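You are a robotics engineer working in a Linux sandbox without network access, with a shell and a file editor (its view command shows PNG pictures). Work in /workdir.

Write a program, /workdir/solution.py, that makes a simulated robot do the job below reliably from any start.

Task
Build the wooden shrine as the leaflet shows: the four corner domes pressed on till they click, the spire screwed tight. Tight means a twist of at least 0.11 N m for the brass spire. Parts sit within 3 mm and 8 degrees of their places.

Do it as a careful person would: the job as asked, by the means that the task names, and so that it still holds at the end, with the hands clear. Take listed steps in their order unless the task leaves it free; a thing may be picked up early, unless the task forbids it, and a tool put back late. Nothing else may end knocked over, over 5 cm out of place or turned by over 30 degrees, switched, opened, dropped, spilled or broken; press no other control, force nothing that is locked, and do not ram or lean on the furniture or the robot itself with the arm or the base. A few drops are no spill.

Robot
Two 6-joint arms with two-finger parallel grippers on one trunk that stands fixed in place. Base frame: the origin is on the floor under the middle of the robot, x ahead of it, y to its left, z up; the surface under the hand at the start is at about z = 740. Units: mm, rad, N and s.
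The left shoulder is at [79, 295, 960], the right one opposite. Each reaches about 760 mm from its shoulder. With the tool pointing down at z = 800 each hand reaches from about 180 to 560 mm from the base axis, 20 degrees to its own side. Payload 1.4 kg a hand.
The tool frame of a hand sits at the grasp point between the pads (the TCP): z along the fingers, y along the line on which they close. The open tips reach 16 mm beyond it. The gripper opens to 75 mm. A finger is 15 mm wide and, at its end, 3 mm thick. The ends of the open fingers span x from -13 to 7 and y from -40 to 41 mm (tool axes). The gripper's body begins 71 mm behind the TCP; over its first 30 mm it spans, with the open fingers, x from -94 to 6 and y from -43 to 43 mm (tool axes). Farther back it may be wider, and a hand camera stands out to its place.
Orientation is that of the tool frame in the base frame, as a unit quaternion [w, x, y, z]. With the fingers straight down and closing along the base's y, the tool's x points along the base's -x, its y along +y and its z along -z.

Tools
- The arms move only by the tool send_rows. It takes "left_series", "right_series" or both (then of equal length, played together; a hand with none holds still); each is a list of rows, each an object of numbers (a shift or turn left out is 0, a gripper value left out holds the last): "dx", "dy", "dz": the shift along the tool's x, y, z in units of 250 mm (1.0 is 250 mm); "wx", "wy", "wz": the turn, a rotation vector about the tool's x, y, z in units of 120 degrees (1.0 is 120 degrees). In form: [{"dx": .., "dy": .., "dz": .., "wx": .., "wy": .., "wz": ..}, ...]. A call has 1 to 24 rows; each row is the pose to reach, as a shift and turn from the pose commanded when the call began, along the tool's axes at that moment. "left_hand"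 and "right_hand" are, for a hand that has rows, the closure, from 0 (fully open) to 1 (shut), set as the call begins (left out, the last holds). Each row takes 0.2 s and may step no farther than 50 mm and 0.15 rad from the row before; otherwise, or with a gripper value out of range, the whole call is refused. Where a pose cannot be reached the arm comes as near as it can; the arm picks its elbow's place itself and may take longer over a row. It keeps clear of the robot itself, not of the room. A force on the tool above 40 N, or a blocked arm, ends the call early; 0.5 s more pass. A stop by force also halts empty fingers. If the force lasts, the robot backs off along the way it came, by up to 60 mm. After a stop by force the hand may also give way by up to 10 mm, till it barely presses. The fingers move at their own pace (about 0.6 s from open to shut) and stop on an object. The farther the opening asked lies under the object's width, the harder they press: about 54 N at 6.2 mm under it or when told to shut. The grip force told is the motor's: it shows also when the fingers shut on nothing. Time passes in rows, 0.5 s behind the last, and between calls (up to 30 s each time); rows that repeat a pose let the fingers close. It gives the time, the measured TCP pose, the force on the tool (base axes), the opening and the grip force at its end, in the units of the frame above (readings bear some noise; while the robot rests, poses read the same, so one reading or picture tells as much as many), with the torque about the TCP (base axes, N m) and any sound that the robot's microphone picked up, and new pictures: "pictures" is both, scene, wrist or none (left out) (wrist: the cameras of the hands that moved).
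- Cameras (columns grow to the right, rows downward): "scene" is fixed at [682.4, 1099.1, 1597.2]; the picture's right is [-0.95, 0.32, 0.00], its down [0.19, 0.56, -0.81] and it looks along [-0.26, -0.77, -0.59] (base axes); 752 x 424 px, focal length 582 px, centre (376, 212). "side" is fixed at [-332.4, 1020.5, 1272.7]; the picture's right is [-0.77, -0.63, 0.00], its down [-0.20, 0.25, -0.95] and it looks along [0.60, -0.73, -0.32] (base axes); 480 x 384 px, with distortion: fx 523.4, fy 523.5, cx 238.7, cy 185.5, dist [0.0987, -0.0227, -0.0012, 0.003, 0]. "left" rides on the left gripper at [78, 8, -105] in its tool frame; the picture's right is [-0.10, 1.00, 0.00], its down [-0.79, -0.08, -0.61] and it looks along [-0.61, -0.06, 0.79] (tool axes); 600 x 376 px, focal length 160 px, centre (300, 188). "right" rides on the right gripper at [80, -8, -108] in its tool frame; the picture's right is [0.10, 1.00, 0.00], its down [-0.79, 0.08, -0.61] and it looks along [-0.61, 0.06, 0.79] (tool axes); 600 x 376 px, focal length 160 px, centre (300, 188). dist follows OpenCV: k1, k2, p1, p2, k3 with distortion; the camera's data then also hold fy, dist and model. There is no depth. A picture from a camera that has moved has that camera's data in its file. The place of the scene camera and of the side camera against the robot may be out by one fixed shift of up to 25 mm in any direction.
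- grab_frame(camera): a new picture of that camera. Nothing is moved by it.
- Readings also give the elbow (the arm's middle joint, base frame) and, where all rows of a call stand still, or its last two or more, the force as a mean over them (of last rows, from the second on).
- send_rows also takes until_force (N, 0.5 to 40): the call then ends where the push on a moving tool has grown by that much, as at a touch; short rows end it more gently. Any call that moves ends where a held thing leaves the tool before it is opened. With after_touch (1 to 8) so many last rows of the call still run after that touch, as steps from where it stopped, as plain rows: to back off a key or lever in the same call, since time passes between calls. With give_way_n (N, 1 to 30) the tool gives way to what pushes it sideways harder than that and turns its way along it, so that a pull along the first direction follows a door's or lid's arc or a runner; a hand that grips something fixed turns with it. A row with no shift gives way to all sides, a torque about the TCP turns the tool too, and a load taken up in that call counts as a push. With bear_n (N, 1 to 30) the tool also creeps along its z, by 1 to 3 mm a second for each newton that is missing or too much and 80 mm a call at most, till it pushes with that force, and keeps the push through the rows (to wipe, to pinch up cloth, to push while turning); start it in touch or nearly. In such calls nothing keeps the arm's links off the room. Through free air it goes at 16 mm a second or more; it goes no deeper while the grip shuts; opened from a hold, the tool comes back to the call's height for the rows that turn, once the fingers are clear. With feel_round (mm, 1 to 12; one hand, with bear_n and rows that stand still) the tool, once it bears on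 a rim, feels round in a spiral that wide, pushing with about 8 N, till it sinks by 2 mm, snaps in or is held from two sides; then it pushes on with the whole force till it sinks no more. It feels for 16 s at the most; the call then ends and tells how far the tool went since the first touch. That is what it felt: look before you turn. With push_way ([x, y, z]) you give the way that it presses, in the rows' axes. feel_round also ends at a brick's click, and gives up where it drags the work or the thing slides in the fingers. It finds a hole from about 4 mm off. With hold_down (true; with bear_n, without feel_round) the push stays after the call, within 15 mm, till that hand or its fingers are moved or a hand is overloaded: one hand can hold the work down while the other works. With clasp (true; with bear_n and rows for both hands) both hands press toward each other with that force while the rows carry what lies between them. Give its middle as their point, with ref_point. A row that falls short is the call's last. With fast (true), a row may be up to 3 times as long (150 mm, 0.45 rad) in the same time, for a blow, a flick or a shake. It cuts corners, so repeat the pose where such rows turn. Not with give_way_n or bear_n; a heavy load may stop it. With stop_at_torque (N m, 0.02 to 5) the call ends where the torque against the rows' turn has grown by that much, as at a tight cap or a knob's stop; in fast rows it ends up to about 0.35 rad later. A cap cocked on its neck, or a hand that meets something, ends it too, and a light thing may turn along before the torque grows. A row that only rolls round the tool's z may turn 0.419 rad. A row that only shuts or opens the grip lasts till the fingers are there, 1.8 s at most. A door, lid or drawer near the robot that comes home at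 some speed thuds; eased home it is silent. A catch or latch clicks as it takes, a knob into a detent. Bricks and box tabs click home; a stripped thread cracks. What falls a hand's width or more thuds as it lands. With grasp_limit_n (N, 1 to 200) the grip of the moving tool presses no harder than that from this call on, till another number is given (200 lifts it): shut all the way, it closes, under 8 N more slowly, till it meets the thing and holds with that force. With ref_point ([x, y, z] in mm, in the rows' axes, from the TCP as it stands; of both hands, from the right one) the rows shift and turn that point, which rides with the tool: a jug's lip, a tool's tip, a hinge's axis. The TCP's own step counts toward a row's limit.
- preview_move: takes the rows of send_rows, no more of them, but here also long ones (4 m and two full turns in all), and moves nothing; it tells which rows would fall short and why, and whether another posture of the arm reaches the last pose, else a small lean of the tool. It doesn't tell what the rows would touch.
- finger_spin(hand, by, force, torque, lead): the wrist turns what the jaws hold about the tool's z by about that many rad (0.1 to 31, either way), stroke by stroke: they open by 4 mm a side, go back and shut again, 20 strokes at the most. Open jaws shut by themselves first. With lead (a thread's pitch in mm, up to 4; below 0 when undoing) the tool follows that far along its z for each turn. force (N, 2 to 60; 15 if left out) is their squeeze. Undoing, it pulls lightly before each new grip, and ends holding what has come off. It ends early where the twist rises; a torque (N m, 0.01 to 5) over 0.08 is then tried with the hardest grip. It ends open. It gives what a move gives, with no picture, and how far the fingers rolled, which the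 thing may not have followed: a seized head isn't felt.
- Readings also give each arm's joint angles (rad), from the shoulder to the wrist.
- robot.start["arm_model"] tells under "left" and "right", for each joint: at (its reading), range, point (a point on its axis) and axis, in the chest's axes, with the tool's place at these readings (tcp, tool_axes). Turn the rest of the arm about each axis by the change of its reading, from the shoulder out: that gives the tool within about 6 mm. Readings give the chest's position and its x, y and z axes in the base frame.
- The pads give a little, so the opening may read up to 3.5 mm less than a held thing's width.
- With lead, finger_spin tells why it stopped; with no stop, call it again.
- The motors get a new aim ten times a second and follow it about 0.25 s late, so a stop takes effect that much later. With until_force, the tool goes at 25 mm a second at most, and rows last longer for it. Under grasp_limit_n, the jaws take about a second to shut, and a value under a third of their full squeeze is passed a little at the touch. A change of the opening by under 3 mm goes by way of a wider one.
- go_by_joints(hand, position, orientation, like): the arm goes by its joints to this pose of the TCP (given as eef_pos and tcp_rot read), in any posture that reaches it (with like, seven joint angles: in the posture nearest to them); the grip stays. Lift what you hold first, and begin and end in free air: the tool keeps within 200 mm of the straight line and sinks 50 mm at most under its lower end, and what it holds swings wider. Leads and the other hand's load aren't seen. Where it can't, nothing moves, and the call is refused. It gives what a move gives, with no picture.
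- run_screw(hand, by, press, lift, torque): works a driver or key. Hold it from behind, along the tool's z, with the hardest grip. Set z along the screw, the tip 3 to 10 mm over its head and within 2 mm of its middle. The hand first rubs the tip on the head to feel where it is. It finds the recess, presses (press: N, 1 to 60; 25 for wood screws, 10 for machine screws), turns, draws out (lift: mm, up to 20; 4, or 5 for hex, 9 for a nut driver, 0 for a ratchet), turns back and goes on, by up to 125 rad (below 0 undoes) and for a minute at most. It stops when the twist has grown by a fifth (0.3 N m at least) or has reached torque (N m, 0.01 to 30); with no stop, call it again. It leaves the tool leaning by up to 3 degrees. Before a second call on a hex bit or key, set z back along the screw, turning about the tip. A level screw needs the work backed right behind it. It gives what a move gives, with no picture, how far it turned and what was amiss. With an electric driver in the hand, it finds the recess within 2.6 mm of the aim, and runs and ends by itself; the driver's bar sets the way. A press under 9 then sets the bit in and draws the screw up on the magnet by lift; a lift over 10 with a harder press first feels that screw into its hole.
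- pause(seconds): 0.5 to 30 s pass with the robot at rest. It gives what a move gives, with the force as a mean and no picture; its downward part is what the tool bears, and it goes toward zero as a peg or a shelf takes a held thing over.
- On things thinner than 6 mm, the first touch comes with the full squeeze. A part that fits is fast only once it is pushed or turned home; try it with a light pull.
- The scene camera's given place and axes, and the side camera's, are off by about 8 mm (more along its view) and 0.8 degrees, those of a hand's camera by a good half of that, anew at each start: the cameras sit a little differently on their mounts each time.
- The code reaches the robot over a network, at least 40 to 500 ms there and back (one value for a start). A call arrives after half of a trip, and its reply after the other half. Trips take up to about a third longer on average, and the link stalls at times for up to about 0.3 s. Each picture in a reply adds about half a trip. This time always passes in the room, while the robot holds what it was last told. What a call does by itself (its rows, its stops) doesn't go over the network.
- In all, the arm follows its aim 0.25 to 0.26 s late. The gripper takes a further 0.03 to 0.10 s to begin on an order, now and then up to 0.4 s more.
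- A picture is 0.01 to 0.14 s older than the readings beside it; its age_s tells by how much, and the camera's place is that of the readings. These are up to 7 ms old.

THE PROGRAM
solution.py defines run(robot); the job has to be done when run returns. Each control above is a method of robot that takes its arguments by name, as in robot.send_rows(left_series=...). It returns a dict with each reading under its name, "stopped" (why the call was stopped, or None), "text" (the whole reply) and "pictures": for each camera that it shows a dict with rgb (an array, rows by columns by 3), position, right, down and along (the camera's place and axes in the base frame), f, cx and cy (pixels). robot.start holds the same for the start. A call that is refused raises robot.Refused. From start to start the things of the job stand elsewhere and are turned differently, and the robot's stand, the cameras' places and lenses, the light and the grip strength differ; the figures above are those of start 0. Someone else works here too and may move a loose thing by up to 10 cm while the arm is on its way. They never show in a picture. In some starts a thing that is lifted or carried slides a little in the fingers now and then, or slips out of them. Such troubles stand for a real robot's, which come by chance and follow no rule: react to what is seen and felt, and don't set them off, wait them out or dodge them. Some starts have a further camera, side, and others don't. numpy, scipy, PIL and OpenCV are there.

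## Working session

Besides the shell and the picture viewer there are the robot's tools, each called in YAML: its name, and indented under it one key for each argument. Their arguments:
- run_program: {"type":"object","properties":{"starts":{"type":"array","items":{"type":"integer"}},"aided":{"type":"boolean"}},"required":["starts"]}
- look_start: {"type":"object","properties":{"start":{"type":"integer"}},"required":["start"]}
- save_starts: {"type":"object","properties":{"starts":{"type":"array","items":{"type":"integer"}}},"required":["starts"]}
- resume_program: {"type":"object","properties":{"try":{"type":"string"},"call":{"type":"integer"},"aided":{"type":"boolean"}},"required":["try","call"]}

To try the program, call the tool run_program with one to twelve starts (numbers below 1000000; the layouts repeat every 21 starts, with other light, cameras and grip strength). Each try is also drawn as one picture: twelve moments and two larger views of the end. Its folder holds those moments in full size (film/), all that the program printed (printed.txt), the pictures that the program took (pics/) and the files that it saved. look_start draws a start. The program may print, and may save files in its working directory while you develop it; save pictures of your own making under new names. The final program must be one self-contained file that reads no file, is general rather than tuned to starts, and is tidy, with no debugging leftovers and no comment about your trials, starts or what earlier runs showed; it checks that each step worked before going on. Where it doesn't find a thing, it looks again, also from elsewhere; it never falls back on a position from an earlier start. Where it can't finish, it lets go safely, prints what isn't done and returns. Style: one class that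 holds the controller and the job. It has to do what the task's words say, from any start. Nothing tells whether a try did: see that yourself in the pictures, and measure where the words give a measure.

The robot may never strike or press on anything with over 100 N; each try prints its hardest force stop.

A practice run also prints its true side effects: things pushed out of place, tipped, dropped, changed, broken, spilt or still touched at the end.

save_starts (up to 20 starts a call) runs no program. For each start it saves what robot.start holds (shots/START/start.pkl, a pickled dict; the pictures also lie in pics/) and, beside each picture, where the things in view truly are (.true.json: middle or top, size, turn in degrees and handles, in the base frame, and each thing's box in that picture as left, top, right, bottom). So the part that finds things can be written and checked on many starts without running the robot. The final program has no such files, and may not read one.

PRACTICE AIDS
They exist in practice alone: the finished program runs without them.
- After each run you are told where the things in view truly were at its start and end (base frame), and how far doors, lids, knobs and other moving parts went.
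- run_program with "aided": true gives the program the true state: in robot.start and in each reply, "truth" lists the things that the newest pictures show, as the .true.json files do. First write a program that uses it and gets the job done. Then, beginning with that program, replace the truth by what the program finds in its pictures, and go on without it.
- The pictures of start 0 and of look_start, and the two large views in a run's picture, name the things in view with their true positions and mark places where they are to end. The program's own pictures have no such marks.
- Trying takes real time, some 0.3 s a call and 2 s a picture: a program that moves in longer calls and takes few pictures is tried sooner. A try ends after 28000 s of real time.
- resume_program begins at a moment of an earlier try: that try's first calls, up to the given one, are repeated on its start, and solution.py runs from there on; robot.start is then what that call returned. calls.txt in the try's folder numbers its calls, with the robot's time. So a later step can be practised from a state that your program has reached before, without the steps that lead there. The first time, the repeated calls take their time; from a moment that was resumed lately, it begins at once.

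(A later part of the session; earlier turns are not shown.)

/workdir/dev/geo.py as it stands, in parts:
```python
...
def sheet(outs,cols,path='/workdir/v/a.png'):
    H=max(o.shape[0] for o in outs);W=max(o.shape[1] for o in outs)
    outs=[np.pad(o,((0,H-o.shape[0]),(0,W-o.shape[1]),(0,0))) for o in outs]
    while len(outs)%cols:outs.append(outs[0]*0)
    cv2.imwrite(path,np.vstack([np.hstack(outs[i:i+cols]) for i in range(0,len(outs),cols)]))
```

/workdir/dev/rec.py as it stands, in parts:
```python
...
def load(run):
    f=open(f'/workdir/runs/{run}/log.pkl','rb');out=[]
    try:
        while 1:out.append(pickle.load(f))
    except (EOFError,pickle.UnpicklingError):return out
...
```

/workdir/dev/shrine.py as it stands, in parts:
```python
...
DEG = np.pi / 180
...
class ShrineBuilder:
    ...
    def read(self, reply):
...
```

run_program:
  starts: [105,106,107,108,109,110,111,112,113,114,115,116]

```text
start 105: the program ran to its end; ended at 1466 s after 939 calls; force stops 0; side effects: none; picture: runs/037_start105/film.png
truly, at the start (base frame, mm): shrine plinth middle [479.0, 40.0, 766.0], turned -90.0 degrees; red shrine seat middle [318.0, 36.0, 762.0], turned -103.0 degrees; fretted back screen middle [495.0, -260.0, 808.0], turned -90.0 degrees; side railing middle [420.0, -151.0, 776.0], turned -90.0 degrees; small shrine lamp middle [597.0, -430.0, 758.0], turned -32.0 degrees; side railing middle [420.0, -259.0, 776.0], turned -90.0 degrees; small shrine lamp middle [326.0, -333.0, 767.0], turned 8.0 degrees; shrine pillar middle [575.0, -177.0, 827.0], turned -90.0 degrees; shrine pillar middle [575.0, -229.0, 827.0], turned -90.0 degrees; shrine pillar middle [575.0, -281.0, 827.0], turned -90.0 degrees; shrine pillar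 middle [575.0, -333.0, 827.0], turned -90.0 degrees; shrine roof middle [520.0, 245.0, 791.0], turned -90.0 degrees; large tower tier middle [374.0, 415.0, 759.0], turned -98.0 degrees; middle tower tier middle [533.0, 448.0, 757.0], turned 25.0 degrees; small tower tier middle [443.0, 432.0, 759.0], turned 99.0 degrees; brass arch crest middle [495.0, -135.0, 772.0], turned -90.0 degrees
truly, at the end (base frame, mm): shrine plinth middle [479.0, 39.0, 766.0], turned -90.0 degrees; red shrine seat middle [497.0, 39.0, 790.0], turned -90.0 degrees; fretted back screen middle [542.0, 39.0, 829.0], turned -90.0 degrees; side railing middle [495.0, 98.0, 797.0], turned 0.0 degrees; small shrine lamp middle [413.0, -19.0, 794.0], turned 32.0 degrees; side railing middle [495.0, -18.0, 797.0], turned 180.0 degrees; small shrine lamp middle [413.0, 97.0, 794.0], turned 131.0 degrees; shrine pillar middle [543.0, 97.0, 844.0], turned -90.0 degrees; shrine pillar middle [542.0, -19.0, 844.0], turned -90.0 degrees; shrine pillar middle [449.0, 98.0, 844.0], turned 0.0 degrees; shrine pillar middle [448.0, -18.0, 844.0], turned -90.0 degrees; shrine roof middle [495.0, 39.0, 940.0], turned -91.0 degrees; large tower tier middle [495.0, 39.0, 920.0], turned 89.0 degrees; middle tower tier middle [495.0, 39.0, 940.0], turned -91.0 degrees; small tower tier middle [495.0, 39.0, 960.0], turned 93.0 degrees; brass arch crest middle [441.0, 40.0, 920.0], turned -91.0 degrees
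The spire is tight after 3.08 turns, at a twist of 0.20 N m.
The shrine is built.

start 106: the program ran to its end; ended at 1477 s after 1016 calls; force stops 0; side effects: none; picture: runs/037_start106/film.png
truly, at the start (base frame, mm): shrine plinth middle [479.0, -110.0, 766.0], turned -90.0 degrees; red shrine seat middle [256.0, -344.0, 753.0], turned 85.0 degrees; fretted back screen middle [495.0, -410.0, 808.0], turned -90.0 degrees; side railing middle [420.0, -301.0, 776.0], turned -90.0 degrees; small shrine lamp middle [433.0, -229.0, 767.0], turned 169.0 degrees; side railing middle [420.0, -409.0, 776.0], turned -90.0 degrees; small shrine lamp middle [650.0, -473.0, 758.0], turned -6.0 degrees; shrine pillar middle [575.0, -327.0, 827.0], turned -90.0 degrees; shrine pillar middle [575.0, -379.0, 827.0], turned -90.0 degrees; shrine pillar middle [575.0, -431.0, 827.0], turned -90.0 degrees; shrine pillar middle [575.0, -483.0, 827.0], turned -90.0 degrees; shrine roof middle [520.0, 95.0, 791.0], turned -90.0 degrees; large tower tier middle [326.0, 247.0, 759.0], turned 28.0 degrees; middle tower tier middle [390.0, 79.0, 759.0], turned -84.0 degrees; small tower tier middle [453.0, 236.0, 759.0], turned 163.0 degrees; brass arch crest middle [495.0, -285.0, 772.0], turned -90.0 degrees
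truly, at the end (base frame, mm): shrine plinth middle [479.0, -110.0, 766.0], turned -90.0 degrees; red shrine seat middle [497.0, -110.0, 790.0], turned 90.0 degrees; fretted back screen middle [542.0, -110.0, 829.0], turned 90.0 degrees; side railing middle [495.0, -52.0, 797.0], turned -180.0 degrees; small shrine lamp middle [413.0, -52.0, 794.0], turned 168.0 degrees; side railing middle [495.0, -168.0, 797.0], turned 0.0 degrees; small shrine lamp middle [413.0, -168.0, 794.0], turned 42.0 degrees; shrine pillar middle [543.0, -52.0, 844.0], turned -90.0 degrees; shrine pillar middle [542.0, -168.0, 844.0], turned -90.0 degrees; shrine pillar middle [448.0, -168.0, 844.0], turned -90.0 degrees; shrine pillar middle [449.0, -52.0, 844.0], turned -90.0 degrees; shrine roof middle [496.0, -110.0, 940.0], turned -91.0 degrees; large tower tier middle [496.0, -109.0, 920.0], turned -91.0 degrees; middle tower tier middle [496.0, -110.0, 940.0], turned -91.0 degrees; small tower tier middle [495.0, -110.0, 960.0], turned 90.0 degrees; brass arch crest middle [441.0, -109.0, 920.0], turned -91.0 degrees
The spire is tight after 3.07 turns, at a twist of 0.21 N m.
The shrine is built.

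start 107: the program ran to its end; ended at 735 s after 441 calls; force stops 0; side effects: none; picture: runs/037_start107/film.png
truly, at the start (base frame, mm): shrine plinth middle [378.0, -119.0, 762.0], turned -85.0 degrees; red shrine seat middle [605.0, -142.0, 762.0], turned -125.0 degrees; fretted back screen middle [545.0, -410.0, 808.0], turned -90.0 degrees; side railing middle [470.0, -301.0, 776.0], turned -90.0 degrees; small shrine lamp middle [322.0, -342.0, 758.0], turned 80.0 degrees; side railing middle [470.0, -409.0, 776.0], turned -90.0 degrees; small shrine lamp middle [456.0, -565.0, 758.0], turned -41.0 degrees; shrine pillar middle [625.0, -327.0, 827.0], turned -90.0 degrees; shrine pillar middle [625.0, -379.0, 827.0], turned -90.0 degrees; shrine pillar middle [625.0, -431.0, 827.0], turned -90.0 degrees; shrine pillar middle [625.0, -483.0, 827.0], turned -90.0 degrees; shrine roof middle [570.0, 95.0, 791.0], turned -90.0 degrees; large tower tier middle [679.0, 231.0, 756.0], turned 28.0 degrees; middle tower tier middle [315.0, 212.0, 755.0], turned 66.0 degrees; small tower tier middle [583.0, 314.0, 755.0], turned 70.0 degrees; brass arch crest middle [545.0, -285.0, 772.0], turned -90.0 degrees
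truly, at the end (base frame, mm): shrine plinth middle [378.0, -119.0, 762.0], turned -85.0 degrees; red shrine seat middle [394.0, -117.0, 787.0], turned -85.0 degrees; fretted back screen middle [432.0, -114.0, 828.0], turned 95.0 degrees; side railing middle [386.0, -59.0, 794.0], turned -174.0 degrees; small shrine lamp middle [305.0, -67.0, 786.0], turned 120.0 degrees; side railing middle [397.0, -175.0, 794.0], turned 5.0 degrees; small shrine lamp middle [316.0, -183.0, 786.0], turned 90.0 degrees; shrine pillar middle [430.0, -55.0, 844.0], turned 6.0 degrees; shrine pillar middle [441.0, -171.0, 844.0], turned 5.0 degrees; shrine pillar middle [337.0, -64.0, 838.0], turned 6.0 degrees; shrine pillar middle [348.0, -180.0, 838.0], turned 6.0 degrees; shrine roof middle [570.0, 95.0, 791.0], turned -90.0 degrees; large tower tier middle [735.0, 167.0, 750.0], turned 18.0 degrees; middle tower tier middle [315.0, 212.0, 755.0], turned 66.0 degrees; small tower tier middle [583.0, 314.0, 755.0], turned 70.0 degrees; brass arch crest middle [545.0, -285.0, 772.0], turned -90.0 degrees
Not done: the back screen is not fitted; the roof is not fitted; the dome is not fitted; the dome is not fitted; the dome is not fitted; the dome is not fitted; the large tier is not fitted; the middle tier is not fitted; the small tier is not fitted; the spire is not fitted; the crest is not fitted.

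start 108: the program ran to its end; ended at 1837 s after 984 calls; force stops 0; side effects: none; picture: runs/037_start108/film.png
truly, at the start (base frame, mm): shrine plinth middle [479.0, -160.0, 766.0], turned -90.0 degrees; red shrine seat middle [263.0, -489.0, 753.0], turned -180.0 degrees; fretted back screen middle [495.0, -460.0, 808.0], turned -90.0 degrees; side railing middle [420.0, -351.0, 776.0], turned -90.0 degrees; small shrine lamp middle [374.0, -276.0, 767.0], turned -47.0 degrees; side railing middle [420.0, -459.0, 776.0], turned -90.0 degrees; small shrine lamp middle [256.0, -242.0, 758.0], turned -141.0 degrees; shrine pillar middle [575.0, -377.0, 827.0], turned -90.0 degrees; shrine pillar middle [575.0, -429.0, 827.0], turned -90.0 degrees; shrine pillar middle [575.0, -481.0, 827.0], turned -90.0 degrees; shrine pillar middle [575.0, -533.0, 827.0], turned -90.0 degrees; shrine roof middle [520.0, 45.0, 791.0], turned -90.0 degrees; large tower tier middle [405.0, 2.0, 759.0], turned -85.0 degrees; middle tower tier middle [481.0, 250.0, 757.0], turned -110.0 degrees; small tower tier middle [400.0, 105.0, 759.0], turned -90.0 degrees; brass arch crest middle [495.0, -335.0, 772.0], turned -90.0 degrees
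truly, at the end (base frame, mm): shrine plinth middle [479.0, -161.0, 766.0], turned -100.0 degrees; red shrine seat middle [497.0, -164.0, 790.0], turned -99.0 degrees; fretted back screen middle [542.0, -171.0, 829.0], turned 80.0 degrees; side railing middle [505.0, -107.0, 797.0], turned -10.0 degrees; small shrine lamp middle [424.0, -92.0, 794.0], turned 46.0 degrees; side railing middle [485.0, -221.0, 797.0], turned -10.0 degrees; small shrine lamp middle [404.0, -206.0, 794.0], turned 137.0 degrees; shrine pillar middle [552.0, -115.0, 844.0], turned -100.0 degrees; shrine pillar middle [532.0, -229.0, 844.0], turned -100.0 degrees; shrine pillar middle [459.0, -98.0, 844.0], turned -100.0 degrees; shrine pillar middle [439.0, -213.0, 844.0], turned -99.0 degrees; shrine roof middle [495.0, -164.0, 940.0], turned -101.0 degrees; large tower tier middle [495.0, -163.0, 920.0], turned 79.0 degrees; middle tower tier middle [495.0, -164.0, 940.0], turned 80.0 degrees; small tower tier middle [496.0, -163.0, 960.0], turned -101.0 degrees; brass arch crest middle [442.0, -154.0, 920.0], turned -101.0 degrees
The spire is tight after 3.08 turns, at a twist of 0.23 N m.
The shrine is built.

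start 109: the program ran to its end; ended at 3378 s after 2990 calls; force stops 0; side effects: none; picture: runs/037_start109/film.png
truly, at the start (base frame, mm): shrine plinth middle [486.0, -35.0, 766.0], turned -103.0 degrees; red shrine seat middle [266.0, -9.0, 757.0], turned -76.0 degrees; fretted back screen middle [495.0, -310.0, 808.0], turned -90.0 degrees; side railing middle [420.0, -201.0, 776.0], turned -90.0 degrees; small shrine lamp middle [457.0, -393.0, 767.0], turned 66.0 degrees; side railing middle [420.0, -309.0, 776.0], turned -90.0 degrees; small shrine lamp middle [622.0, -278.0, 758.0], turned 105.0 degrees; shrine pillar middle [575.0, -227.0, 827.0], turned -90.0 degrees; shrine pillar middle [575.0, -279.0, 827.0], turned -90.0 degrees; shrine pillar middle [575.0, -331.0, 827.0], turned -90.0 degrees; shrine pillar middle [575.0, -383.0, 827.0], turned -90.0 degrees; shrine roof middle [520.0, 195.0, 791.0], turned -90.0 degrees; large tower tier middle [594.0, 429.0, 755.0], turned 31.0 degrees; middle tower tier middle [391.0, 400.0, 757.0], turned 164.0 degrees; small tower tier middle [270.0, 194.0, 755.0], turned -135.0 degrees; brass arch crest middle [495.0, -185.0, 772.0], turned -90.0 degrees
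truly, at the end (base frame, mm): shrine plinth middle [484.0, -48.0, 766.0], turned -104.0 degrees; red shrine seat middle [502.0, -52.0, 790.0], turned -104.0 degrees; fretted back screen middle [550.0, -64.0, 829.0], turned 76.0 degrees; side railing middle [514.0, 5.0, 797.0], turned 166.0 degrees; small shrine lamp middle [407.0, -89.0, 794.0], turned 116.0 degrees; side railing middle [486.0, -108.0, 797.0], turned -14.0 degrees; small shrine lamp middle [434.0, 24.0, 794.0], turned -173.0 degrees; shrine pillar middle [626.0, 30.0, 751.0], turned -88.0 degrees; shrine pillar middle [468.0, 15.0, 844.0], turned -14.0 degrees; shrine pillar middle [532.0, -120.0, 844.0], turned -14.0 degrees; shrine pillar middle [441.0, -97.0, 844.0], turned -104.0 degrees; shrine roof middle [500.0, -53.0, 940.0], turned -104.0 degrees; large tower tier middle [500.0, -53.0, 920.0], turned -104.0 degrees; middle tower tier middle [500.0, -53.0, 940.0], turned 76.0 degrees; small tower tier middle [500.0, -53.0, 960.0], turned 76.0 degrees; brass arch crest middle [446.0, -39.0, 920.0], turned -104.0 degrees
Setback: the roof cannot be lined up.
Setback: the roof cannot be lined up.
Setback: the roof cannot be lined up.
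Setback: the dome does not go in.
Setback: the dome does not go in.
Setback: the dome does not go in.
Setback: the dome does not go in.
Setback: the dome does not go in.
Setback: the dome does not go in.
Setback: the dome does not go in.
Setback: stopped in row 22 (left hand): the held thing left the tool; the commanded pose is now the measured one.
Setback: the dome is not in the fingers.
The spire is tight after 3.08 turns, at a twist of 0.21 N m.
Setback: the hand is held up on its way to the crest.
Setback: the dome does not go in.
Setback: the dome was missed by the fingers.
Setback: the dome does not go in.
Setback: the dome does not go in.
Setback: the dome does not go in.
Setback: the dome does not go in.
Setback: the dome does not go in.
Setback: the dome does not go in.
Setback: the dome does not go in.
Setback: the dome does not go in.
Setback: the dome does not go in.
Setback: the dome does not go in.
Setback: the dome does not go in.
Setback: the dome does not go in.
Setback: stopped in row 10 (left hand): the held thing left the tool; the commanded pose is now the measured one.
Setback: the dome is not in the fingers.
Not done: the dome is not fitted.

start 110: the program ran to its end; ended at 1778 s after 1162 calls; force stops 0; side effects: none; picture: runs/037_start110/film.png
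truly, at the start (base frame, mm): shrine plinth middle [529.0, -10.0, 766.0], turned -90.0 degrees; red shrine seat middle [326.0, -82.0, 759.0], turned -119.0 degrees; fretted back screen middle [545.0, -310.0, 808.0], turned -90.0 degrees; side railing middle [470.0, -201.0, 776.0], turned -90.0 degrees; small shrine lamp middle [349.0, -378.0, 767.0], turned 21.0 degrees; side railing middle [470.0, -309.0, 776.0], turned -90.0 degrees; small shrine lamp middle [385.0, -167.0, 767.0], turned -16.0 degrees; shrine pillar middle [625.0, -227.0, 827.0], turned -90.0 degrees; shrine pillar middle [625.0, -279.0, 827.0], turned -90.0 degrees; shrine pillar middle [625.0, -331.0, 827.0], turned -90.0 degrees; shrine pillar middle [625.0, -383.0, 827.0], turned -90.0 degrees; shrine roof middle [570.0, 195.0, 791.0], turned -90.0 degrees; large tower tier middle [639.0, 402.0, 757.0], turned 151.0 degrees; middle tower tier middle [488.0, 336.0, 759.0], turned -180.0 degrees; small tower tier middle [374.0, -5.0, 759.0], turned -99.0 degrees; brass arch crest middle [545.0, -185.0, 772.0], turned -90.0 degrees
truly, at the end (base frame, mm): shrine plinth middle [495.0, -13.0, 766.0], turned -115.0 degrees; red shrine seat middle [511.0, -21.0, 790.0], turned -115.0 degrees; fretted back screen middle [552.0, -40.0, 829.0], turned 65.0 degrees; side railing middle [533.0, 33.0, 797.0], turned 156.0 degrees; small shrine lamp middle [411.0, -39.0, 794.0], turned -3.0 degrees; side railing middle [485.0, -72.0, 797.0], turned -25.0 degrees; small shrine lamp middle [459.0, 67.0, 794.0], turned 67.0 degrees; shrine pillar middle [577.0, 14.0, 844.0], turned -25.0 degrees; shrine pillar middle [528.0, -92.0, 844.0], turned -25.0 degrees; shrine pillar middle [491.0, 53.0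, 844.0], turned -25.0 degrees; shrine pillar middle [443.0, -53.0, 844.0], turned -25.0 degrees; shrine roof middle [510.0, -20.0, 940.0], turned -114.0 degrees; large tower tier middle [510.0, -19.0, 920.0], turned -115.0 degrees; middle tower tier middle [510.0, -20.0, 940.0], turned 65.0 degrees; small tower tier middle [510.0, -20.0, 960.0], turned -111.0 degrees; brass arch crest middle [461.0, 3.0, 920.0], turned -114.0 degrees
Setback: stopped in row 7 (left hand): the held thing left the tool; the commanded pose is now the measured one.
Setback: the dome is not in the fingers.
Setback: the dome is nowhere to be seen.
Setback: the dome is nowhere to be seen.
Setback: the dome is nowhere to be seen.
Setback: the dome is nowhere to be seen.
Setback: the dome is nowhere to be seen.
Setback: the dome is nowhere to be seen.
Setback: the dome is nowhere to be seen.
Setback: the dome is nowhere to be seen.
The spire is tight after 3.07 turns, at a twist of 0.22 N m.
Setback: the dome is nowhere to be seen.
Setback: the dome is nowhere to be seen.
Setback: the dome is nowhere to be seen.
Setback: the dome is nowhere to be seen.
Setback: the dome is nowhere to be seen.
Setback: the dome is nowhere to be seen.
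Setback: the dome is nowhere to be seen.
Setback: the dome is nowhere to be seen.
Setback: the dome is nowhere to be seen.
Setback: the dome is nowhere to be seen.
Setback: the dome is nowhere to be seen.
Setback: the dome is nowhere to be seen.
Setback: the dome is nowhere to be seen.
Setback: the dome is nowhere to be seen.
Setback: the dome is nowhere to be seen.
Setback: the dome is nowhere to be seen.
Not done: the dome is not fitted.

start 111: the program ran to its end; ended at 1525 s after 994 calls; force stops 0; side effects: none; picture: runs/037_start111/film.png
truly, at the start (base frame, mm): shrine plinth middle [429.0, -160.0, 766.0], turned -90.0 degrees; red shrine seat middle [348.0, -550.0, 762.0], turned -97.0 degrees; fretted back screen middle [445.0, -460.0, 808.0], turned -90.0 degrees; side railing middle [370.0, -351.0, 776.0], turned -90.0 degrees; small shrine lamp middle [211.0, -225.0, 758.0], turned 146.0 degrees; side railing middle [370.0, -459.0, 776.0], turned -90.0 degrees; small shrine lamp middle [415.0, -579.0, 758.0], turned -154.0 degrees; shrine pillar middle [525.0, -377.0, 827.0], turned -90.0 degrees; shrine pillar middle [525.0, -429.0, 827.0], turned -90.0 degrees; shrine pillar middle [525.0, -481.0, 827.0], turned -90.0 degrees; shrine pillar middle [525.0, -533.0, 827.0], turned -90.0 degrees; shrine roof middle [380.0, 40.0, 791.0], turned 17.0 degrees; large tower tier middle [501.0, 244.0, 758.0], turned -122.0 degrees; middle tower tier middle [681.0, 170.0, 750.0], turned 32.0 degrees; small tower tier middle [312.0, 212.0, 759.0], turned -65.0 degrees; brass arch crest middle [445.0, -335.0, 772.0], turned -90.0 degrees
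truly, at the end (base frame, mm): shrine plinth middle [429.0, -160.0, 766.0], turned -90.0 degrees; red shrine seat middle [447.0, -160.0, 790.0], turned -89.0 degrees; fretted back screen middle [492.0, -160.0, 829.0], turned 90.0 degrees; side railing middle [445.0, -102.0, 797.0], turned -1.0 degrees; small shrine lamp middle [363.0, -102.0, 794.0], turned -132.0 degrees; side railing middle [445.0, -218.0, 797.0], turned 0.0 degrees; small shrine lamp middle [363.0, -219.0, 794.0], turned -38.0 degrees; shrine pillar middle [492.0, -102.0, 844.0], turned 0.0 degrees; shrine pillar middle [492.0, -218.0, 844.0], turned -90.0 degrees; shrine pillar middle [398.0, -102.0, 844.0], turned -90.0 degrees; shrine pillar middle [398.0, -218.0, 844.0], turned -90.0 degrees; shrine roof middle [445.0, -160.0, 940.0], turned -91.0 degrees; large tower tier middle [445.0, -160.0, 920.0], turned 89.0 degrees; middle tower tier middle [445.0, -160.0, 940.0], turned 89.0 degrees; small tower tier middle [445.0, -159.0, 960.0], turned -91.0 degrees; brass arch crest middle [391.0, -159.0, 920.0], turned -91.0 degrees
The spire is tight after 3.06 turns, at a twist of 0.21 N m.
The shrine is built.

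start 112: the program ran to its end; ended at 922 s after 491 calls; force stops 0; side effects: none; picture: runs/037_start112/film.png
truly, at the start (base frame, mm): shrine plinth middle [429.0, -10.0, 766.0], turned -90.0 degrees; red shrine seat middle [318.0, -334.0, 762.0], turned 42.0 degrees; fretted back screen middle [445.0, -310.0, 808.0], turned -90.0 degrees; side railing middle [370.0, -201.0, 776.0], turned -90.0 degrees; small shrine lamp middle [210.0, -81.0, 758.0], turned -20.0 degrees; side railing middle [370.0, -309.0, 776.0], turned -90.0 degrees; small shrine lamp middle [287.0, 17.0, 767.0], turned 42.0 degrees; shrine pillar middle [525.0, -227.0, 827.0], turned -90.0 degrees; shrine pillar middle [525.0, -279.0, 827.0], turned -90.0 degrees; shrine pillar middle [525.0, -331.0, 827.0], turned -90.0 degrees; shrine pillar middle [525.0, -383.0, 827.0], turned -90.0 degrees; shrine roof middle [457.0, 236.0, 791.0], turned 83.0 degrees; large tower tier middle [450.0, 409.0, 756.0], turned -58.0 degrees; middle tower tier middle [622.0, 282.0, 750.0], turned 78.0 degrees; small tower tier middle [307.0, 338.0, 759.0], turned 20.0 degrees; brass arch crest middle [445.0, -185.0, 772.0], turned -90.0 degrees
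truly, at the end (base frame, mm): shrine plinth middle [429.0, -10.0, 766.0], turned -90.0 degrees; red shrine seat middle [447.0, -10.0, 790.0], turned 91.0 degrees; fretted back screen middle [487.0, -10.0, 829.0], turned -90.0 degrees; side railing middle [445.0, 48.0, 797.0], turned 0.0 degrees; small shrine lamp middle [363.0, -68.0, 794.0], turned 98.0 degrees; side railing middle [445.0, -68.0, 797.0], turned -180.0 degrees; small shrine lamp middle [363.0, 48.0, 794.0], turned 99.0 degrees; shrine pillar middle [492.0, 48.0, 844.0], turned 0.0 degrees; shrine pillar middle [492.0, -68.0, 844.0], turned 0.0 degrees; shrine pillar middle [398.0, 48.0, 844.0], turned 0.0 degrees; shrine pillar middle [398.0, -68.0, 844.0], turned -90.0 degrees; shrine roof middle [457.0, 236.0, 791.0], turned 83.0 degrees; large tower tier middle [467.0, 475.0, 750.0], turned -55.0 degrees; middle tower tier middle [622.0, 282.0, 750.0], turned 78.0 degrees; small tower tier middle [307.0, 338.0, 759.0], turned 20.0 degrees; brass arch crest middle [445.0, -185.0, 772.0], turned -90.0 degrees
Not done: the back screen is not fitted; the roof is not fitted; the dome is not fitted; the dome is not fitted; the dome is not fitted; the dome is not fitted; the large tier is not fitted; the middle tier is not fitted; the small tier is not fitted; the spire is not fitted; the crest is not fitted.

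start 113: the program ran to its end; ended at 1614 s after 1134 calls; force stops 0; side effects: none; picture: runs/037_start113/film.png
truly, at the start (base frame, mm): shrine plinth middle [479.0, -160.0, 766.0], turned -90.0 degrees; red shrine seat middle [279.0, -449.0, 760.0], turned -47.0 degrees; fretted back screen middle [495.0, -460.0, 808.0], turned -90.0 degrees; side railing middle [420.0, -351.0, 776.0], turned -90.0 degrees; small shrine lamp middle [373.0, -340.0, 767.0], turned 35.0 degrees; side railing middle [420.0, -459.0, 776.0], turned -90.0 degrees; small shrine lamp middle [529.0, -513.0, 767.0], turned 170.0 degrees; shrine pillar middle [575.0, -377.0, 827.0], turned -90.0 degrees; shrine pillar middle [575.0, -429.0, 827.0], turned -90.0 degrees; shrine pillar middle [575.0, -481.0, 827.0], turned -90.0 degrees; shrine pillar middle [575.0, -533.0, 827.0], turned -90.0 degrees; shrine roof middle [520.0, 45.0, 791.0], turned -90.0 degrees; large tower tier middle [567.0, 221.0, 759.0], turned 23.0 degrees; middle tower tier middle [442.0, 176.0, 759.0], turned 178.0 degrees; small tower tier middle [326.0, 209.0, 759.0], turned 175.0 degrees; brass arch crest middle [495.0, -335.0, 772.0], turned -90.0 degrees
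truly, at the end (base frame, mm): shrine plinth middle [480.0, -161.0, 766.0], turned -90.0 degrees; red shrine seat middle [498.0, -161.0, 790.0], turned -90.0 degrees; fretted back screen middle [543.0, -161.0, 829.0], turned 90.0 degrees; side railing middle [496.0, -104.0, 797.0], turned 0.0 degrees; small shrine lamp middle [414.0, -103.0, 794.0], turned 130.0 degrees; side railing middle [495.0, -219.0, 797.0], turned 0.0 degrees; small shrine lamp middle [414.0, -219.0, 794.0], turned -115.0 degrees; shrine pillar middle [543.0, -103.0, 844.0], turned -90.0 degrees; shrine pillar middle [543.0, -219.0, 844.0], turned -90.0 degrees; shrine pillar middle [449.0, -102.0, 844.0], turned -91.0 degrees; shrine pillar middle [448.0, -218.0, 844.0], turned -91.0 degrees; shrine roof middle [496.0, -161.0, 940.0], turned -91.0 degrees; large tower tier middle [496.0, -161.0, 920.0], turned 89.0 degrees; middle tower tier middle [496.0, -160.0, 940.0], turned 89.0 degrees; small tower tier middle [496.0, -161.0, 960.0], turned 89.0 degrees; brass arch crest middle [442.0, -160.0, 920.0], turned -91.0 degrees
Setback: stopped in row 7 (right hand): the held thing left the tool; the commanded pose is now the measured one.
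Setback: the seat is not in the fingers.
Setback: the arm falls short.
Setback: the arm falls short.
Setback: the dome was missed by the fingers.
The spire is tight after 3.05 turns, at a twist of 0.20 N m.
Setback: the crest is not in the fingers.
The shrine is built.

start 114: the program ran to its end; ended at 2023 s after 1231 calls; force stops 0; side effects: none; picture: runs/037_start114/film.png
truly, at the start (base frame, mm): shrine plinth middle [368.0, -61.0, 766.0], turned 97.0 degrees; red shrine seat middle [280.0, -369.0, 760.0], turned 46.0 degrees; fretted back screen middle [495.0, -360.0, 808.0], turned -90.0 degrees; side railing middle [420.0, -251.0, 776.0], turned -90.0 degrees; small shrine lamp middle [427.0, -535.0, 758.0], turned 70.0 degrees; side railing middle [420.0, -359.0, 776.0], turned -90.0 degrees; small shrine lamp middle [390.0, -420.0, 767.0], turned -22.0 degrees; shrine pillar middle [575.0, -277.0, 827.0], turned -90.0 degrees; shrine pillar middle [575.0, -329.0, 827.0], turned -90.0 degrees; shrine pillar middle [575.0, -381.0, 827.0], turned -90.0 degrees; shrine pillar middle [575.0, -433.0, 827.0], turned -90.0 degrees; shrine roof middle [520.0, 145.0, 791.0], turned -90.0 degrees; large tower tier middle [551.0, 335.0, 759.0], turned -111.0 degrees; middle tower tier middle [291.0, 99.0, 759.0], turned -162.0 degrees; small tower tier middle [570.0, -74.0, 759.0], turned 38.0 degrees; brass arch crest middle [495.0, -235.0, 772.0], turned -90.0 degrees
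truly, at the end (base frame, mm): shrine plinth middle [368.0, -61.0, 766.0], turned 97.0 degrees; red shrine seat middle [350.0, -63.0, 790.0], turned 98.0 degrees; fretted back screen middle [306.0, -69.0, 829.0], turned 97.0 degrees; side railing middle [359.0, -121.0, 797.0], turned -173.0 degrees; small shrine lamp middle [441.0, -111.0, 794.0], turned 149.0 degrees; side railing middle [345.0, -6.0, 797.0], turned 7.0 degrees; small shrine lamp middle [426.0, 4.0, 794.0], turned 130.0 degrees; shrine pillar middle [313.0, -126.0, 844.0], turned 7.0 degrees; shrine pillar middle [299.0, -11.0, 844.0], turned 7.0 degrees; shrine pillar middle [406.0, -115.0, 844.0], turned -83.0 degrees; shrine pillar middle [392.0, 1.0, 844.0], turned -83.0 degrees; shrine roof middle [352.0, -63.0, 940.0], turned 96.0 degrees; large tower tier middle [352.0, -63.0, 920.0], turned 97.0 degrees; middle tower tier middle [352.0, -63.0, 940.0], turned -83.0 degrees; small tower tier middle [353.0, -63.0, 960.0], turned 96.0 degrees; brass arch crest middle [406.0, -57.0, 920.0], turned 96.0 degrees
Setback: stopped in row 8 (right hand): the held thing left the tool; the commanded pose is now the measured one.
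Setback: the lamp is not in the fingers.
Setback: the lamp is nowhere to be seen.
Setback: the pillar cannot be lined up.
The spire is tight after 3.06 turns, at a twist of 0.20 N m.
The shrine is built.

start 115: the program ran to its end; ended at 1052 s after 552 calls; force stops 0; side effects: none; picture: runs/037_start115/film.png
truly, at the start (base frame, mm): shrine plinth middle [429.0, 40.0, 766.0], turned -90.0 degrees; red shrine seat middle [294.0, -51.0, 762.0], turned 79.0 degrees; fretted back screen middle [445.0, -260.0, 808.0], turned -90.0 degrees; side railing middle [370.0, -151.0, 776.0], turned -90.0 degrees; small shrine lamp middle [587.0, -321.0, 750.0], turned 91.0 degrees; side railing middle [370.0, -259.0, 776.0], turned -90.0 degrees; small shrine lamp middle [208.0, -12.0, 758.0], turned -116.0 degrees; shrine pillar middle [525.0, -177.0, 827.0], turned -90.0 degrees; shrine pillar middle [525.0, -229.0, 827.0], turned -90.0 degrees; shrine pillar middle [525.0, -281.0, 827.0], turned -90.0 degrees; shrine pillar middle [525.0, -333.0, 827.0], turned -90.0 degrees; shrine roof middle [467.0, 220.0, 791.0], turned -8.0 degrees; large tower tier middle [670.0, 288.0, 750.0], turned -8.0 degrees; middle tower tier middle [387.0, 419.0, 759.0], turned 166.0 degrees; small tower tier middle [278.0, 377.0, 759.0], turned 52.0 degrees; brass arch crest middle [445.0, -135.0, 772.0], turned -90.0 degrees
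truly, at the end (base frame, mm): shrine plinth middle [429.0, 40.0, 766.0], turned -90.0 degrees; red shrine seat middle [447.0, 40.0, 790.0], turned 90.0 degrees; fretted back screen middle [494.0, 41.0, 829.0], turned -90.0 degrees; side railing middle [445.0, 100.0, 797.0], turned 0.0 degrees; small shrine lamp middle [363.0, -17.0, 794.0], turned 106.0 degrees; side railing middle [445.0, -18.0, 797.0], turned 179.0 degrees; small shrine lamp middle [364.0, 98.0, 794.0], turned 105.0 degrees; shrine pillar middle [492.0, 98.0, 844.0], turned 0.0 degrees; shrine pillar middle [492.0, -18.0, 844.0], turned 0.0 degrees; shrine pillar middle [398.0, -18.0, 844.0], turned -90.0 degrees; shrine pillar middle [398.0, 98.0, 844.0], turned 0.0 degrees; shrine roof middle [467.0, 220.0, 791.0], turned -8.0 degrees; large tower tier middle [670.0, 288.0, 750.0], turned -8.0 degrees; middle tower tier middle [387.0, 419.0, 759.0], turned 166.0 degrees; small tower tier middle [278.0, 377.0, 759.0], turned 52.0 degrees; brass arch crest middle [445.0, -135.0, 772.0], turned -90.0 degrees
Not done: the back screen is not fitted; the roof is not fitted; the dome is not fitted; the dome is not fitted; the dome is not fitted; the dome is not fitted; the large tier is not fitted; the middle tier is not fitted; the small tier is not fitted; the spire is not fitted; the crest is not fitted.

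start 116: the program ran to its end; ended at 1811 s after 1035 calls; force stops 0; side effects: none; picture: runs/037_start116/film.png
truly, at the start (base frame, mm): shrine plinth middle [500.0, -93.0, 766.0], turned -179.0 degrees; red shrine seat middle [364.0, -40.0, 762.0], turned 6.0 degrees; fretted back screen middle [495.0, -360.0, 808.0], turned -90.0 degrees; side railing middle [420.0, -251.0, 776.0], turned -90.0 degrees; small shrine lamp middle [327.0, -414.0, 767.0], turned -56.0 degrees; side railing middle [420.0, -359.0, 776.0], turned -90.0 degrees; small shrine lamp middle [364.0, -144.0, 767.0], turned -10.0 degrees; shrine pillar middle [575.0, -277.0, 827.0], turned -90.0 degrees; shrine pillar middle [575.0, -329.0, 827.0], turned -90.0 degrees; shrine pillar middle [575.0, -381.0, 827.0], turned -90.0 degrees; shrine pillar middle [575.0, -433.0, 827.0], turned -90.0 degrees; shrine roof middle [520.0, 145.0, 791.0], turned -90.0 degrees; large tower tier middle [631.0, 337.0, 755.0], turned 90.0 degrees; middle tower tier middle [451.0, 308.0, 759.0], turned -127.0 degrees; small tower tier middle [356.0, 261.0, 759.0], turned -145.0 degrees; brass arch crest middle [495.0, -235.0, 772.0], turned -90.0 degrees
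truly, at the end (base frame, mm): shrine plinth middle [499.0, -91.0, 766.0], turned 171.0 degrees; red shrine seat middle [497.0, -109.0, 790.0], turned -9.0 degrees; fretted back screen middle [489.0, -153.0, 829.0], turned -9.0 degrees; side railing middle [554.0, -116.0, 797.0], turned -99.0 degrees; small shrine lamp middle [453.0, -17.0, 794.0], turned 68.0 degrees; side railing middle [440.0, -98.0, 797.0], turned 81.0 degrees; small shrine lamp middle [568.0, -35.0, 794.0], turned 21.0 degrees; shrine pillar middle [547.0, -163.0, 844.0], turned -99.0 degrees; shrine pillar middle [432.0, -144.0, 844.0], turned -100.0 degrees; shrine pillar middle [562.0, -69.0, 844.0], turned -99.0 degrees; shrine pillar middle [447.0, -51.0, 844.0], turned -99.0 degrees; shrine roof middle [497.0, -107.0, 940.0], turned 170.0 degrees; large tower tier middle [497.0, -107.0, 920.0], turned -10.0 degrees; middle tower tier middle [497.0, -106.0, 940.0], turned 170.0 degrees; small tower tier middle [497.0, -106.0, 960.0], turned 170.0 degrees; brass arch crest middle [507.0, -53.0, 920.0], turned 170.0 degrees
Setback: the lamp is not where it was.
Setback: the arm falls short.
Setback: the arm falls short.
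Setback: the arm falls short.
Setback: the arm falls short.
The spire is tight after 3.07 turns, at a twist of 0.22 N m.
The shrine is built.
```

```bash
cd /workdir/runs; for d in 037_*; do echo $d $(stat -c %y $d/film.png | cut -c12-19) $(ls -t $d/pics | head -1) $(stat -c %y $d/pics/$(ls -t $d/pics | head -1) | cut -c12-19) $(ls $d/pics | wc -l); done; ls 037_start112; sed -n '395,400p' 037_start112/calls.txt | cut -c1-300; ls 037_start112/pics | tail -5
```

```text
037_start105 00:00:00 000_left.json 00:00:00 594
037_start106 00:00:00 000_left.json 00:00:00 646
037_start107 00:00:00 000_left.json 00:00:00 362
037_start108 00:00:00 000_left.json 00:00:00 646
037_start109 00:00:00 000_left.json 00:00:00 2010
037_start110 00:00:00 000_left.json 00:00:00 772
037_start111 00:00:00 000_left.json 00:00:00 638
037_start112 00:00:00 000_left.json 00:00:00 404
037_start113 00:00:00 000_left.json 00:00:00 712
037_start114 00:00:00 000_left.json 00:00:00 824
037_start115 00:00:00 000_left.json 00:00:00 446
037_start116 00:00:00 000_left.json 00:00:00 664
calls.txt
film
film.png
pics
printed.txt
solution.py
395 772.7 s grab_frame
396 773.4 s grab_frame
397 774.8 s send_rows
398 775.9 s send_rows
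399 776.2 s grab_frame
400 776.8 s grab_frame
525_right.png
532_left.json
532_left.png
535_right.json
535_right.png
```

View /workdir/runs/037_start110/film.png

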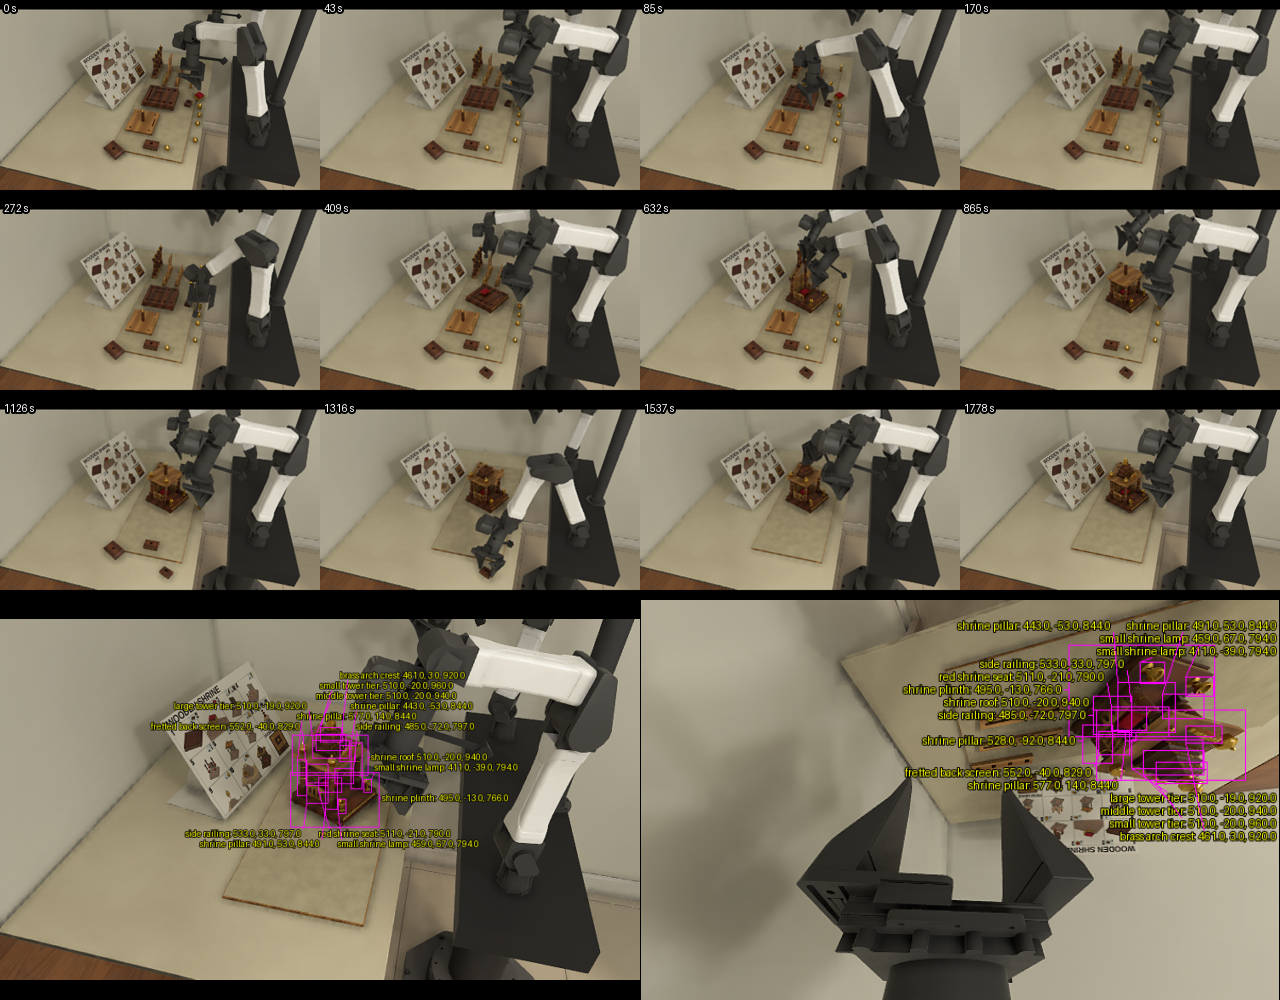

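```bash
cd /workdir/dev; cat > pp.py <<'E'
"""pp.py RUN lo hi [step] [crop] : raw pictures of a run"""
import sys,glob,cv2,numpy as np,geo
run,lo,hi=sys.argv[1],int(sys.argv[2]),int(sys.argv[3]);st=int((sys.argv[4:]or[1])[0]);l,t,r,b=eval((sys.argv[5:]or['120,0,480,260'])[0]);out=[]
F=sorted((int(f.split('/')[-1].split('_')[0]),f) for f in glob.glob(f'/workdir/runs/{run}/pics/*.png'))
for n,f in [x for x in F if lo<=x[0]<=hi][::st]:
    im=(255*(cv2.imread(f)[t:b,l:r]/255)**.75).astype('uint8');cv2.putText(im,f.split('/')[-1][:-4],(3,13),0,.45,(255,0,0),1);out.append(im)
geo.sheet(out,1450//(r-l));print(len(out))
E
python3 pp.py 037_start112 478 540
```

```text
20
```

View /workdir/v/a.png

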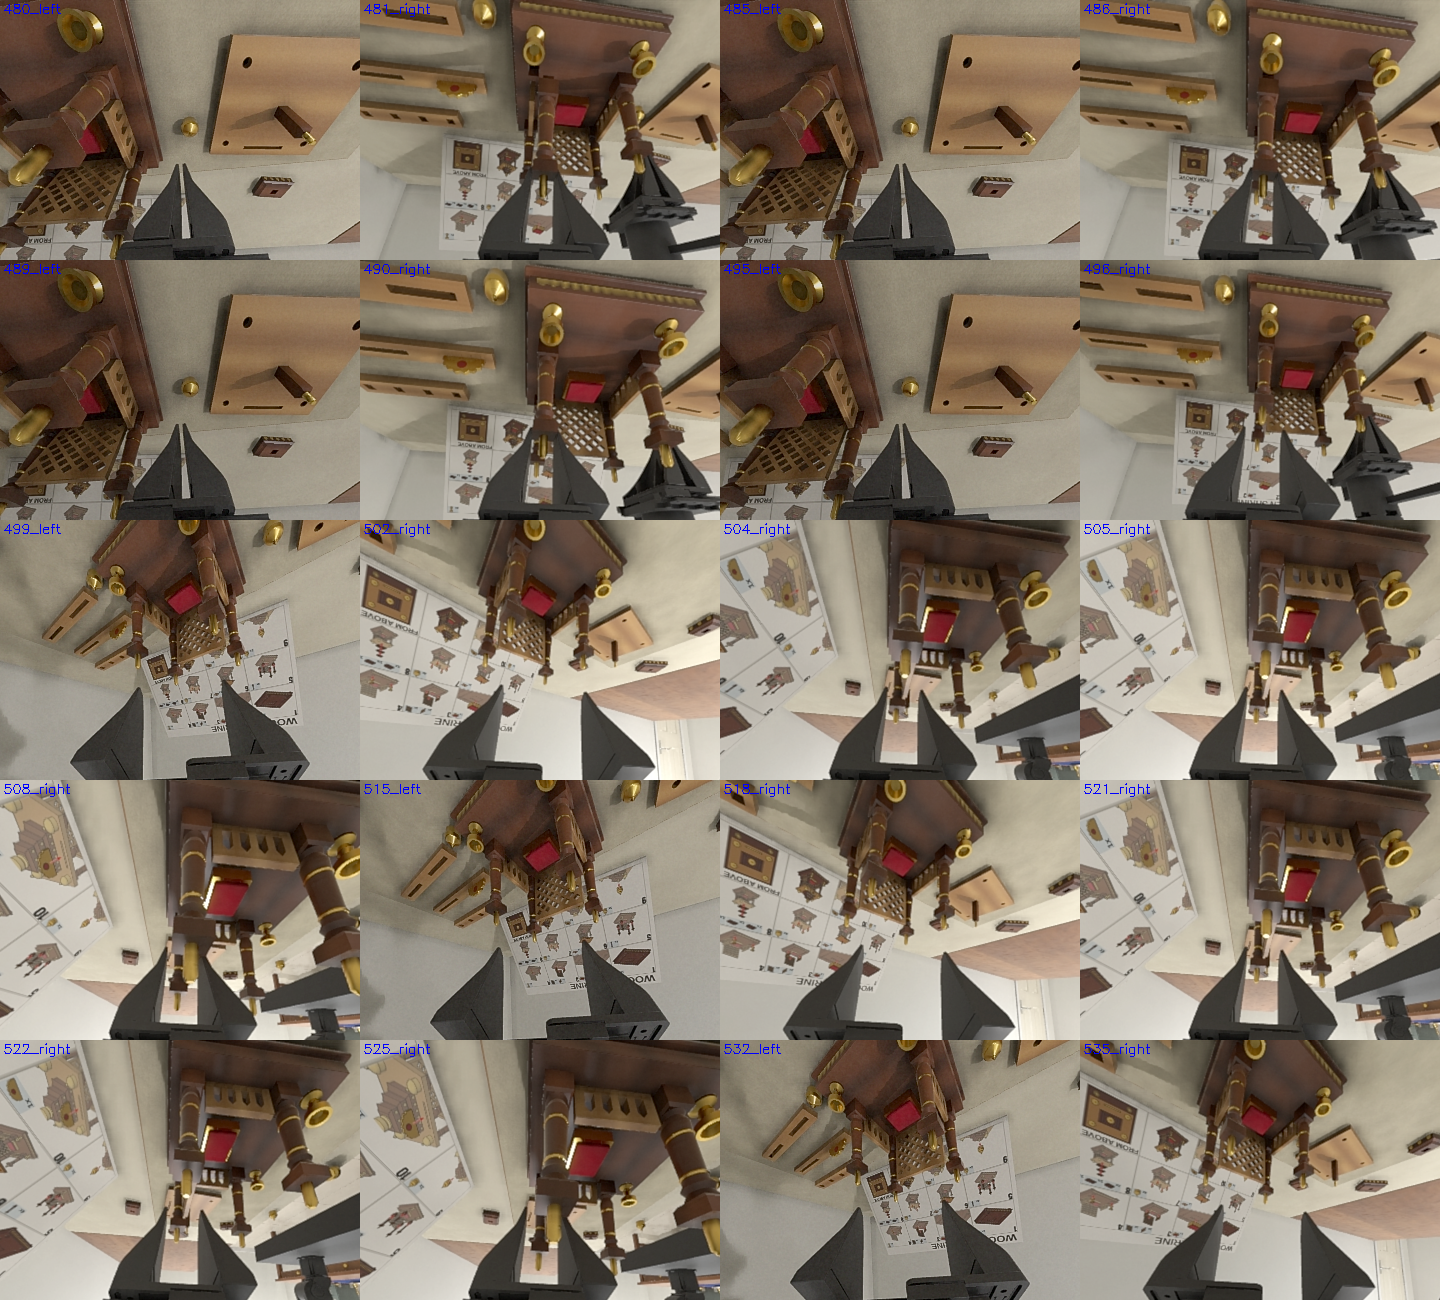

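```bash
cd /workdir/dev; cat st.py; cat > st2.py <<'E'
from sv import *
import re
for run in sorted(glob.glob('/workdir/runs/03[1-4]*') if len(sys.argv)<2 else glob.glob(f'/workdir/runs/{sys.argv[1]}*')):
    if not os.path.exists(run+'/log.pkl'):continue
    L=load(run.split('/')[-1]);o=[];pl=None;last=None
    plans=[int(m) for m in re.findall(r'(\d+) plan back screen',open(run+'/out.txt').read())]
    for i,(a,r) in enumerate(L):
        if i in plans:o.append(f'PLAN{i}')
        if not r['pictures']:continue
        T={t['name']:t for t in r.get('truth') or []}
        pl=T.get('shrine plinth',pl);s=T.get('fretted back screen')
        if s and pl:
            yaw=(pl['turned_deg' if 'turned_deg' in pl else [k for k in pl if 'turn' in k][0]]+90)*DEG
            d=(np.array(s['middle'])-pl['middle']);off=d[0]*np.cos(yaw)+d[1]*np.sin(yaw)-63
            if abs(off)<12 and d[2]<67 and(last is None or abs(off-last)>1.3):last=off;o.append(f'{i}:{off:.0f}')
    print(run[14:17],run[23:],*o[1:][:14])
E
python3 st2.py | cut -c1-150
```

```text
"""st.py NNN [name]: changes of the true tilt of the screen"""
from sv import *
name=sys.argv[2] if len(sys.argv)>2 else 'screen'
for d in sorted(glob.glob(f'/workdir/runs/{sys.argv[1]}_*')):
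    run=d.split('/')[-1];L=load(run);prev=0;o=[]
    marks=[(int(l.split()[0]),''.join(l.split()[2:4])) for l in open(d+'/out.txt') if ' == ' in l]
    for i,(a,r) in enumerate(L):
        for t in r.get('truth') or []:
            if name in t['name'] and abs(t['tilt']-prev)>1.5:
                prev=t['tilt'];m=[m for n,m in marks if n<=i]
                o.append(f"{i}({m[-1].replace('step','') if m else ''}):{prev}")
    print(run[9:],*o[-9:])Traceback (most recent call last):
  File "/workdir/dev/st2.py", line 13, in <module>
    yaw=(pl['turned_deg' if 'turned_deg' in pl else [k for k in pl if 'turn' in k][0]]+90)*DEG
                                                    ~~~~~~~~~~~~~~~~~~~~~~~~~~~~~~^^^
IndexError: list index out of range
```

```bash
cd /workdir/dev; (python3 st.py 034 > /tmp/a.txt &); python3 st.py 032 | cut -c1-220; sleep 3; cut -c1-220 /tmp/a.txt; grep -c "plan back screen" ../runs/03[234]*/out.txt | grep -v ":1$" | tr '\n' ' '
```

```text
100 129(1):7 130(1):1 392(reviewcpu):4 407(1):0
101 140(1):9 141(1):0
104 163(1):2 173(1):0
84 151(1):4 152(1):1
88 168(1):2 169(1):0 188(1):5 189(1):0
91 208(1):3 210(1):1 480(6):5 602(1):1 603(1):5 667(1):1
93 143(1):5 144(1):1
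94 183(1):3 184(1):0 188(1):5 205(1):0 206(1):2 401(6):6 553(1):1
95 157(1):2 158(1):0
97 133(1):8 134(1):1 344(7):5 426(1):0
98 199(1):7 200(1):2 205(1):0 216(1):5 232(1):0 492(6):2 570(9):4 608(1):0
99
102 155(1):9 156(1):1
63 144(1):3 147(1):1 149(1):3 157(1):1
73
74 195(3):5 459(1):0 460(1):2 615(13):0
78 367(1):3 368(1):0 642(7):3 780(1):0
83
85 131(1):8 132(1):1
87 169(1):3 174(1):1
89 194(1):2 198(1):0 213(1):5 229(1):0 490(7):4
90 133(1):7 134(1):1
92 126(1):9 127(1):1 137(1):3 138(1):0
96 170(1):9 171(1):0 180(1):3 181(1):1 324(6):3 367(8):5 472(1):0 673(reseat12):2 742(13):0
../runs/032_start100/out.txt:2 ../runs/032_start91/out.txt:3 ../runs/032_start94/out.txt:3 ../runs/032_start97/out.txt:2 ../runs/032_start98/out.txt:3 ../runs/033_start104/out.txt:0 ../runs/033_start15/out.txt:0 ../runs/033_start20/out.txt:0 ../runs/033_start36/out.txt:0 ../runs/033_start57/out.txt:0 ../runs/033_start99/out.txt:0 ../runs/034_start74/out.txt:2 ../runs/034_start78/out.txt:2 ../runs/034_start89/out.txt:2 ../runs/034_start96/out.txt:2 
```

```bash
cd /workdir/dev; python3 pp.py 037_start109 500 700 4
```

```text
17
```

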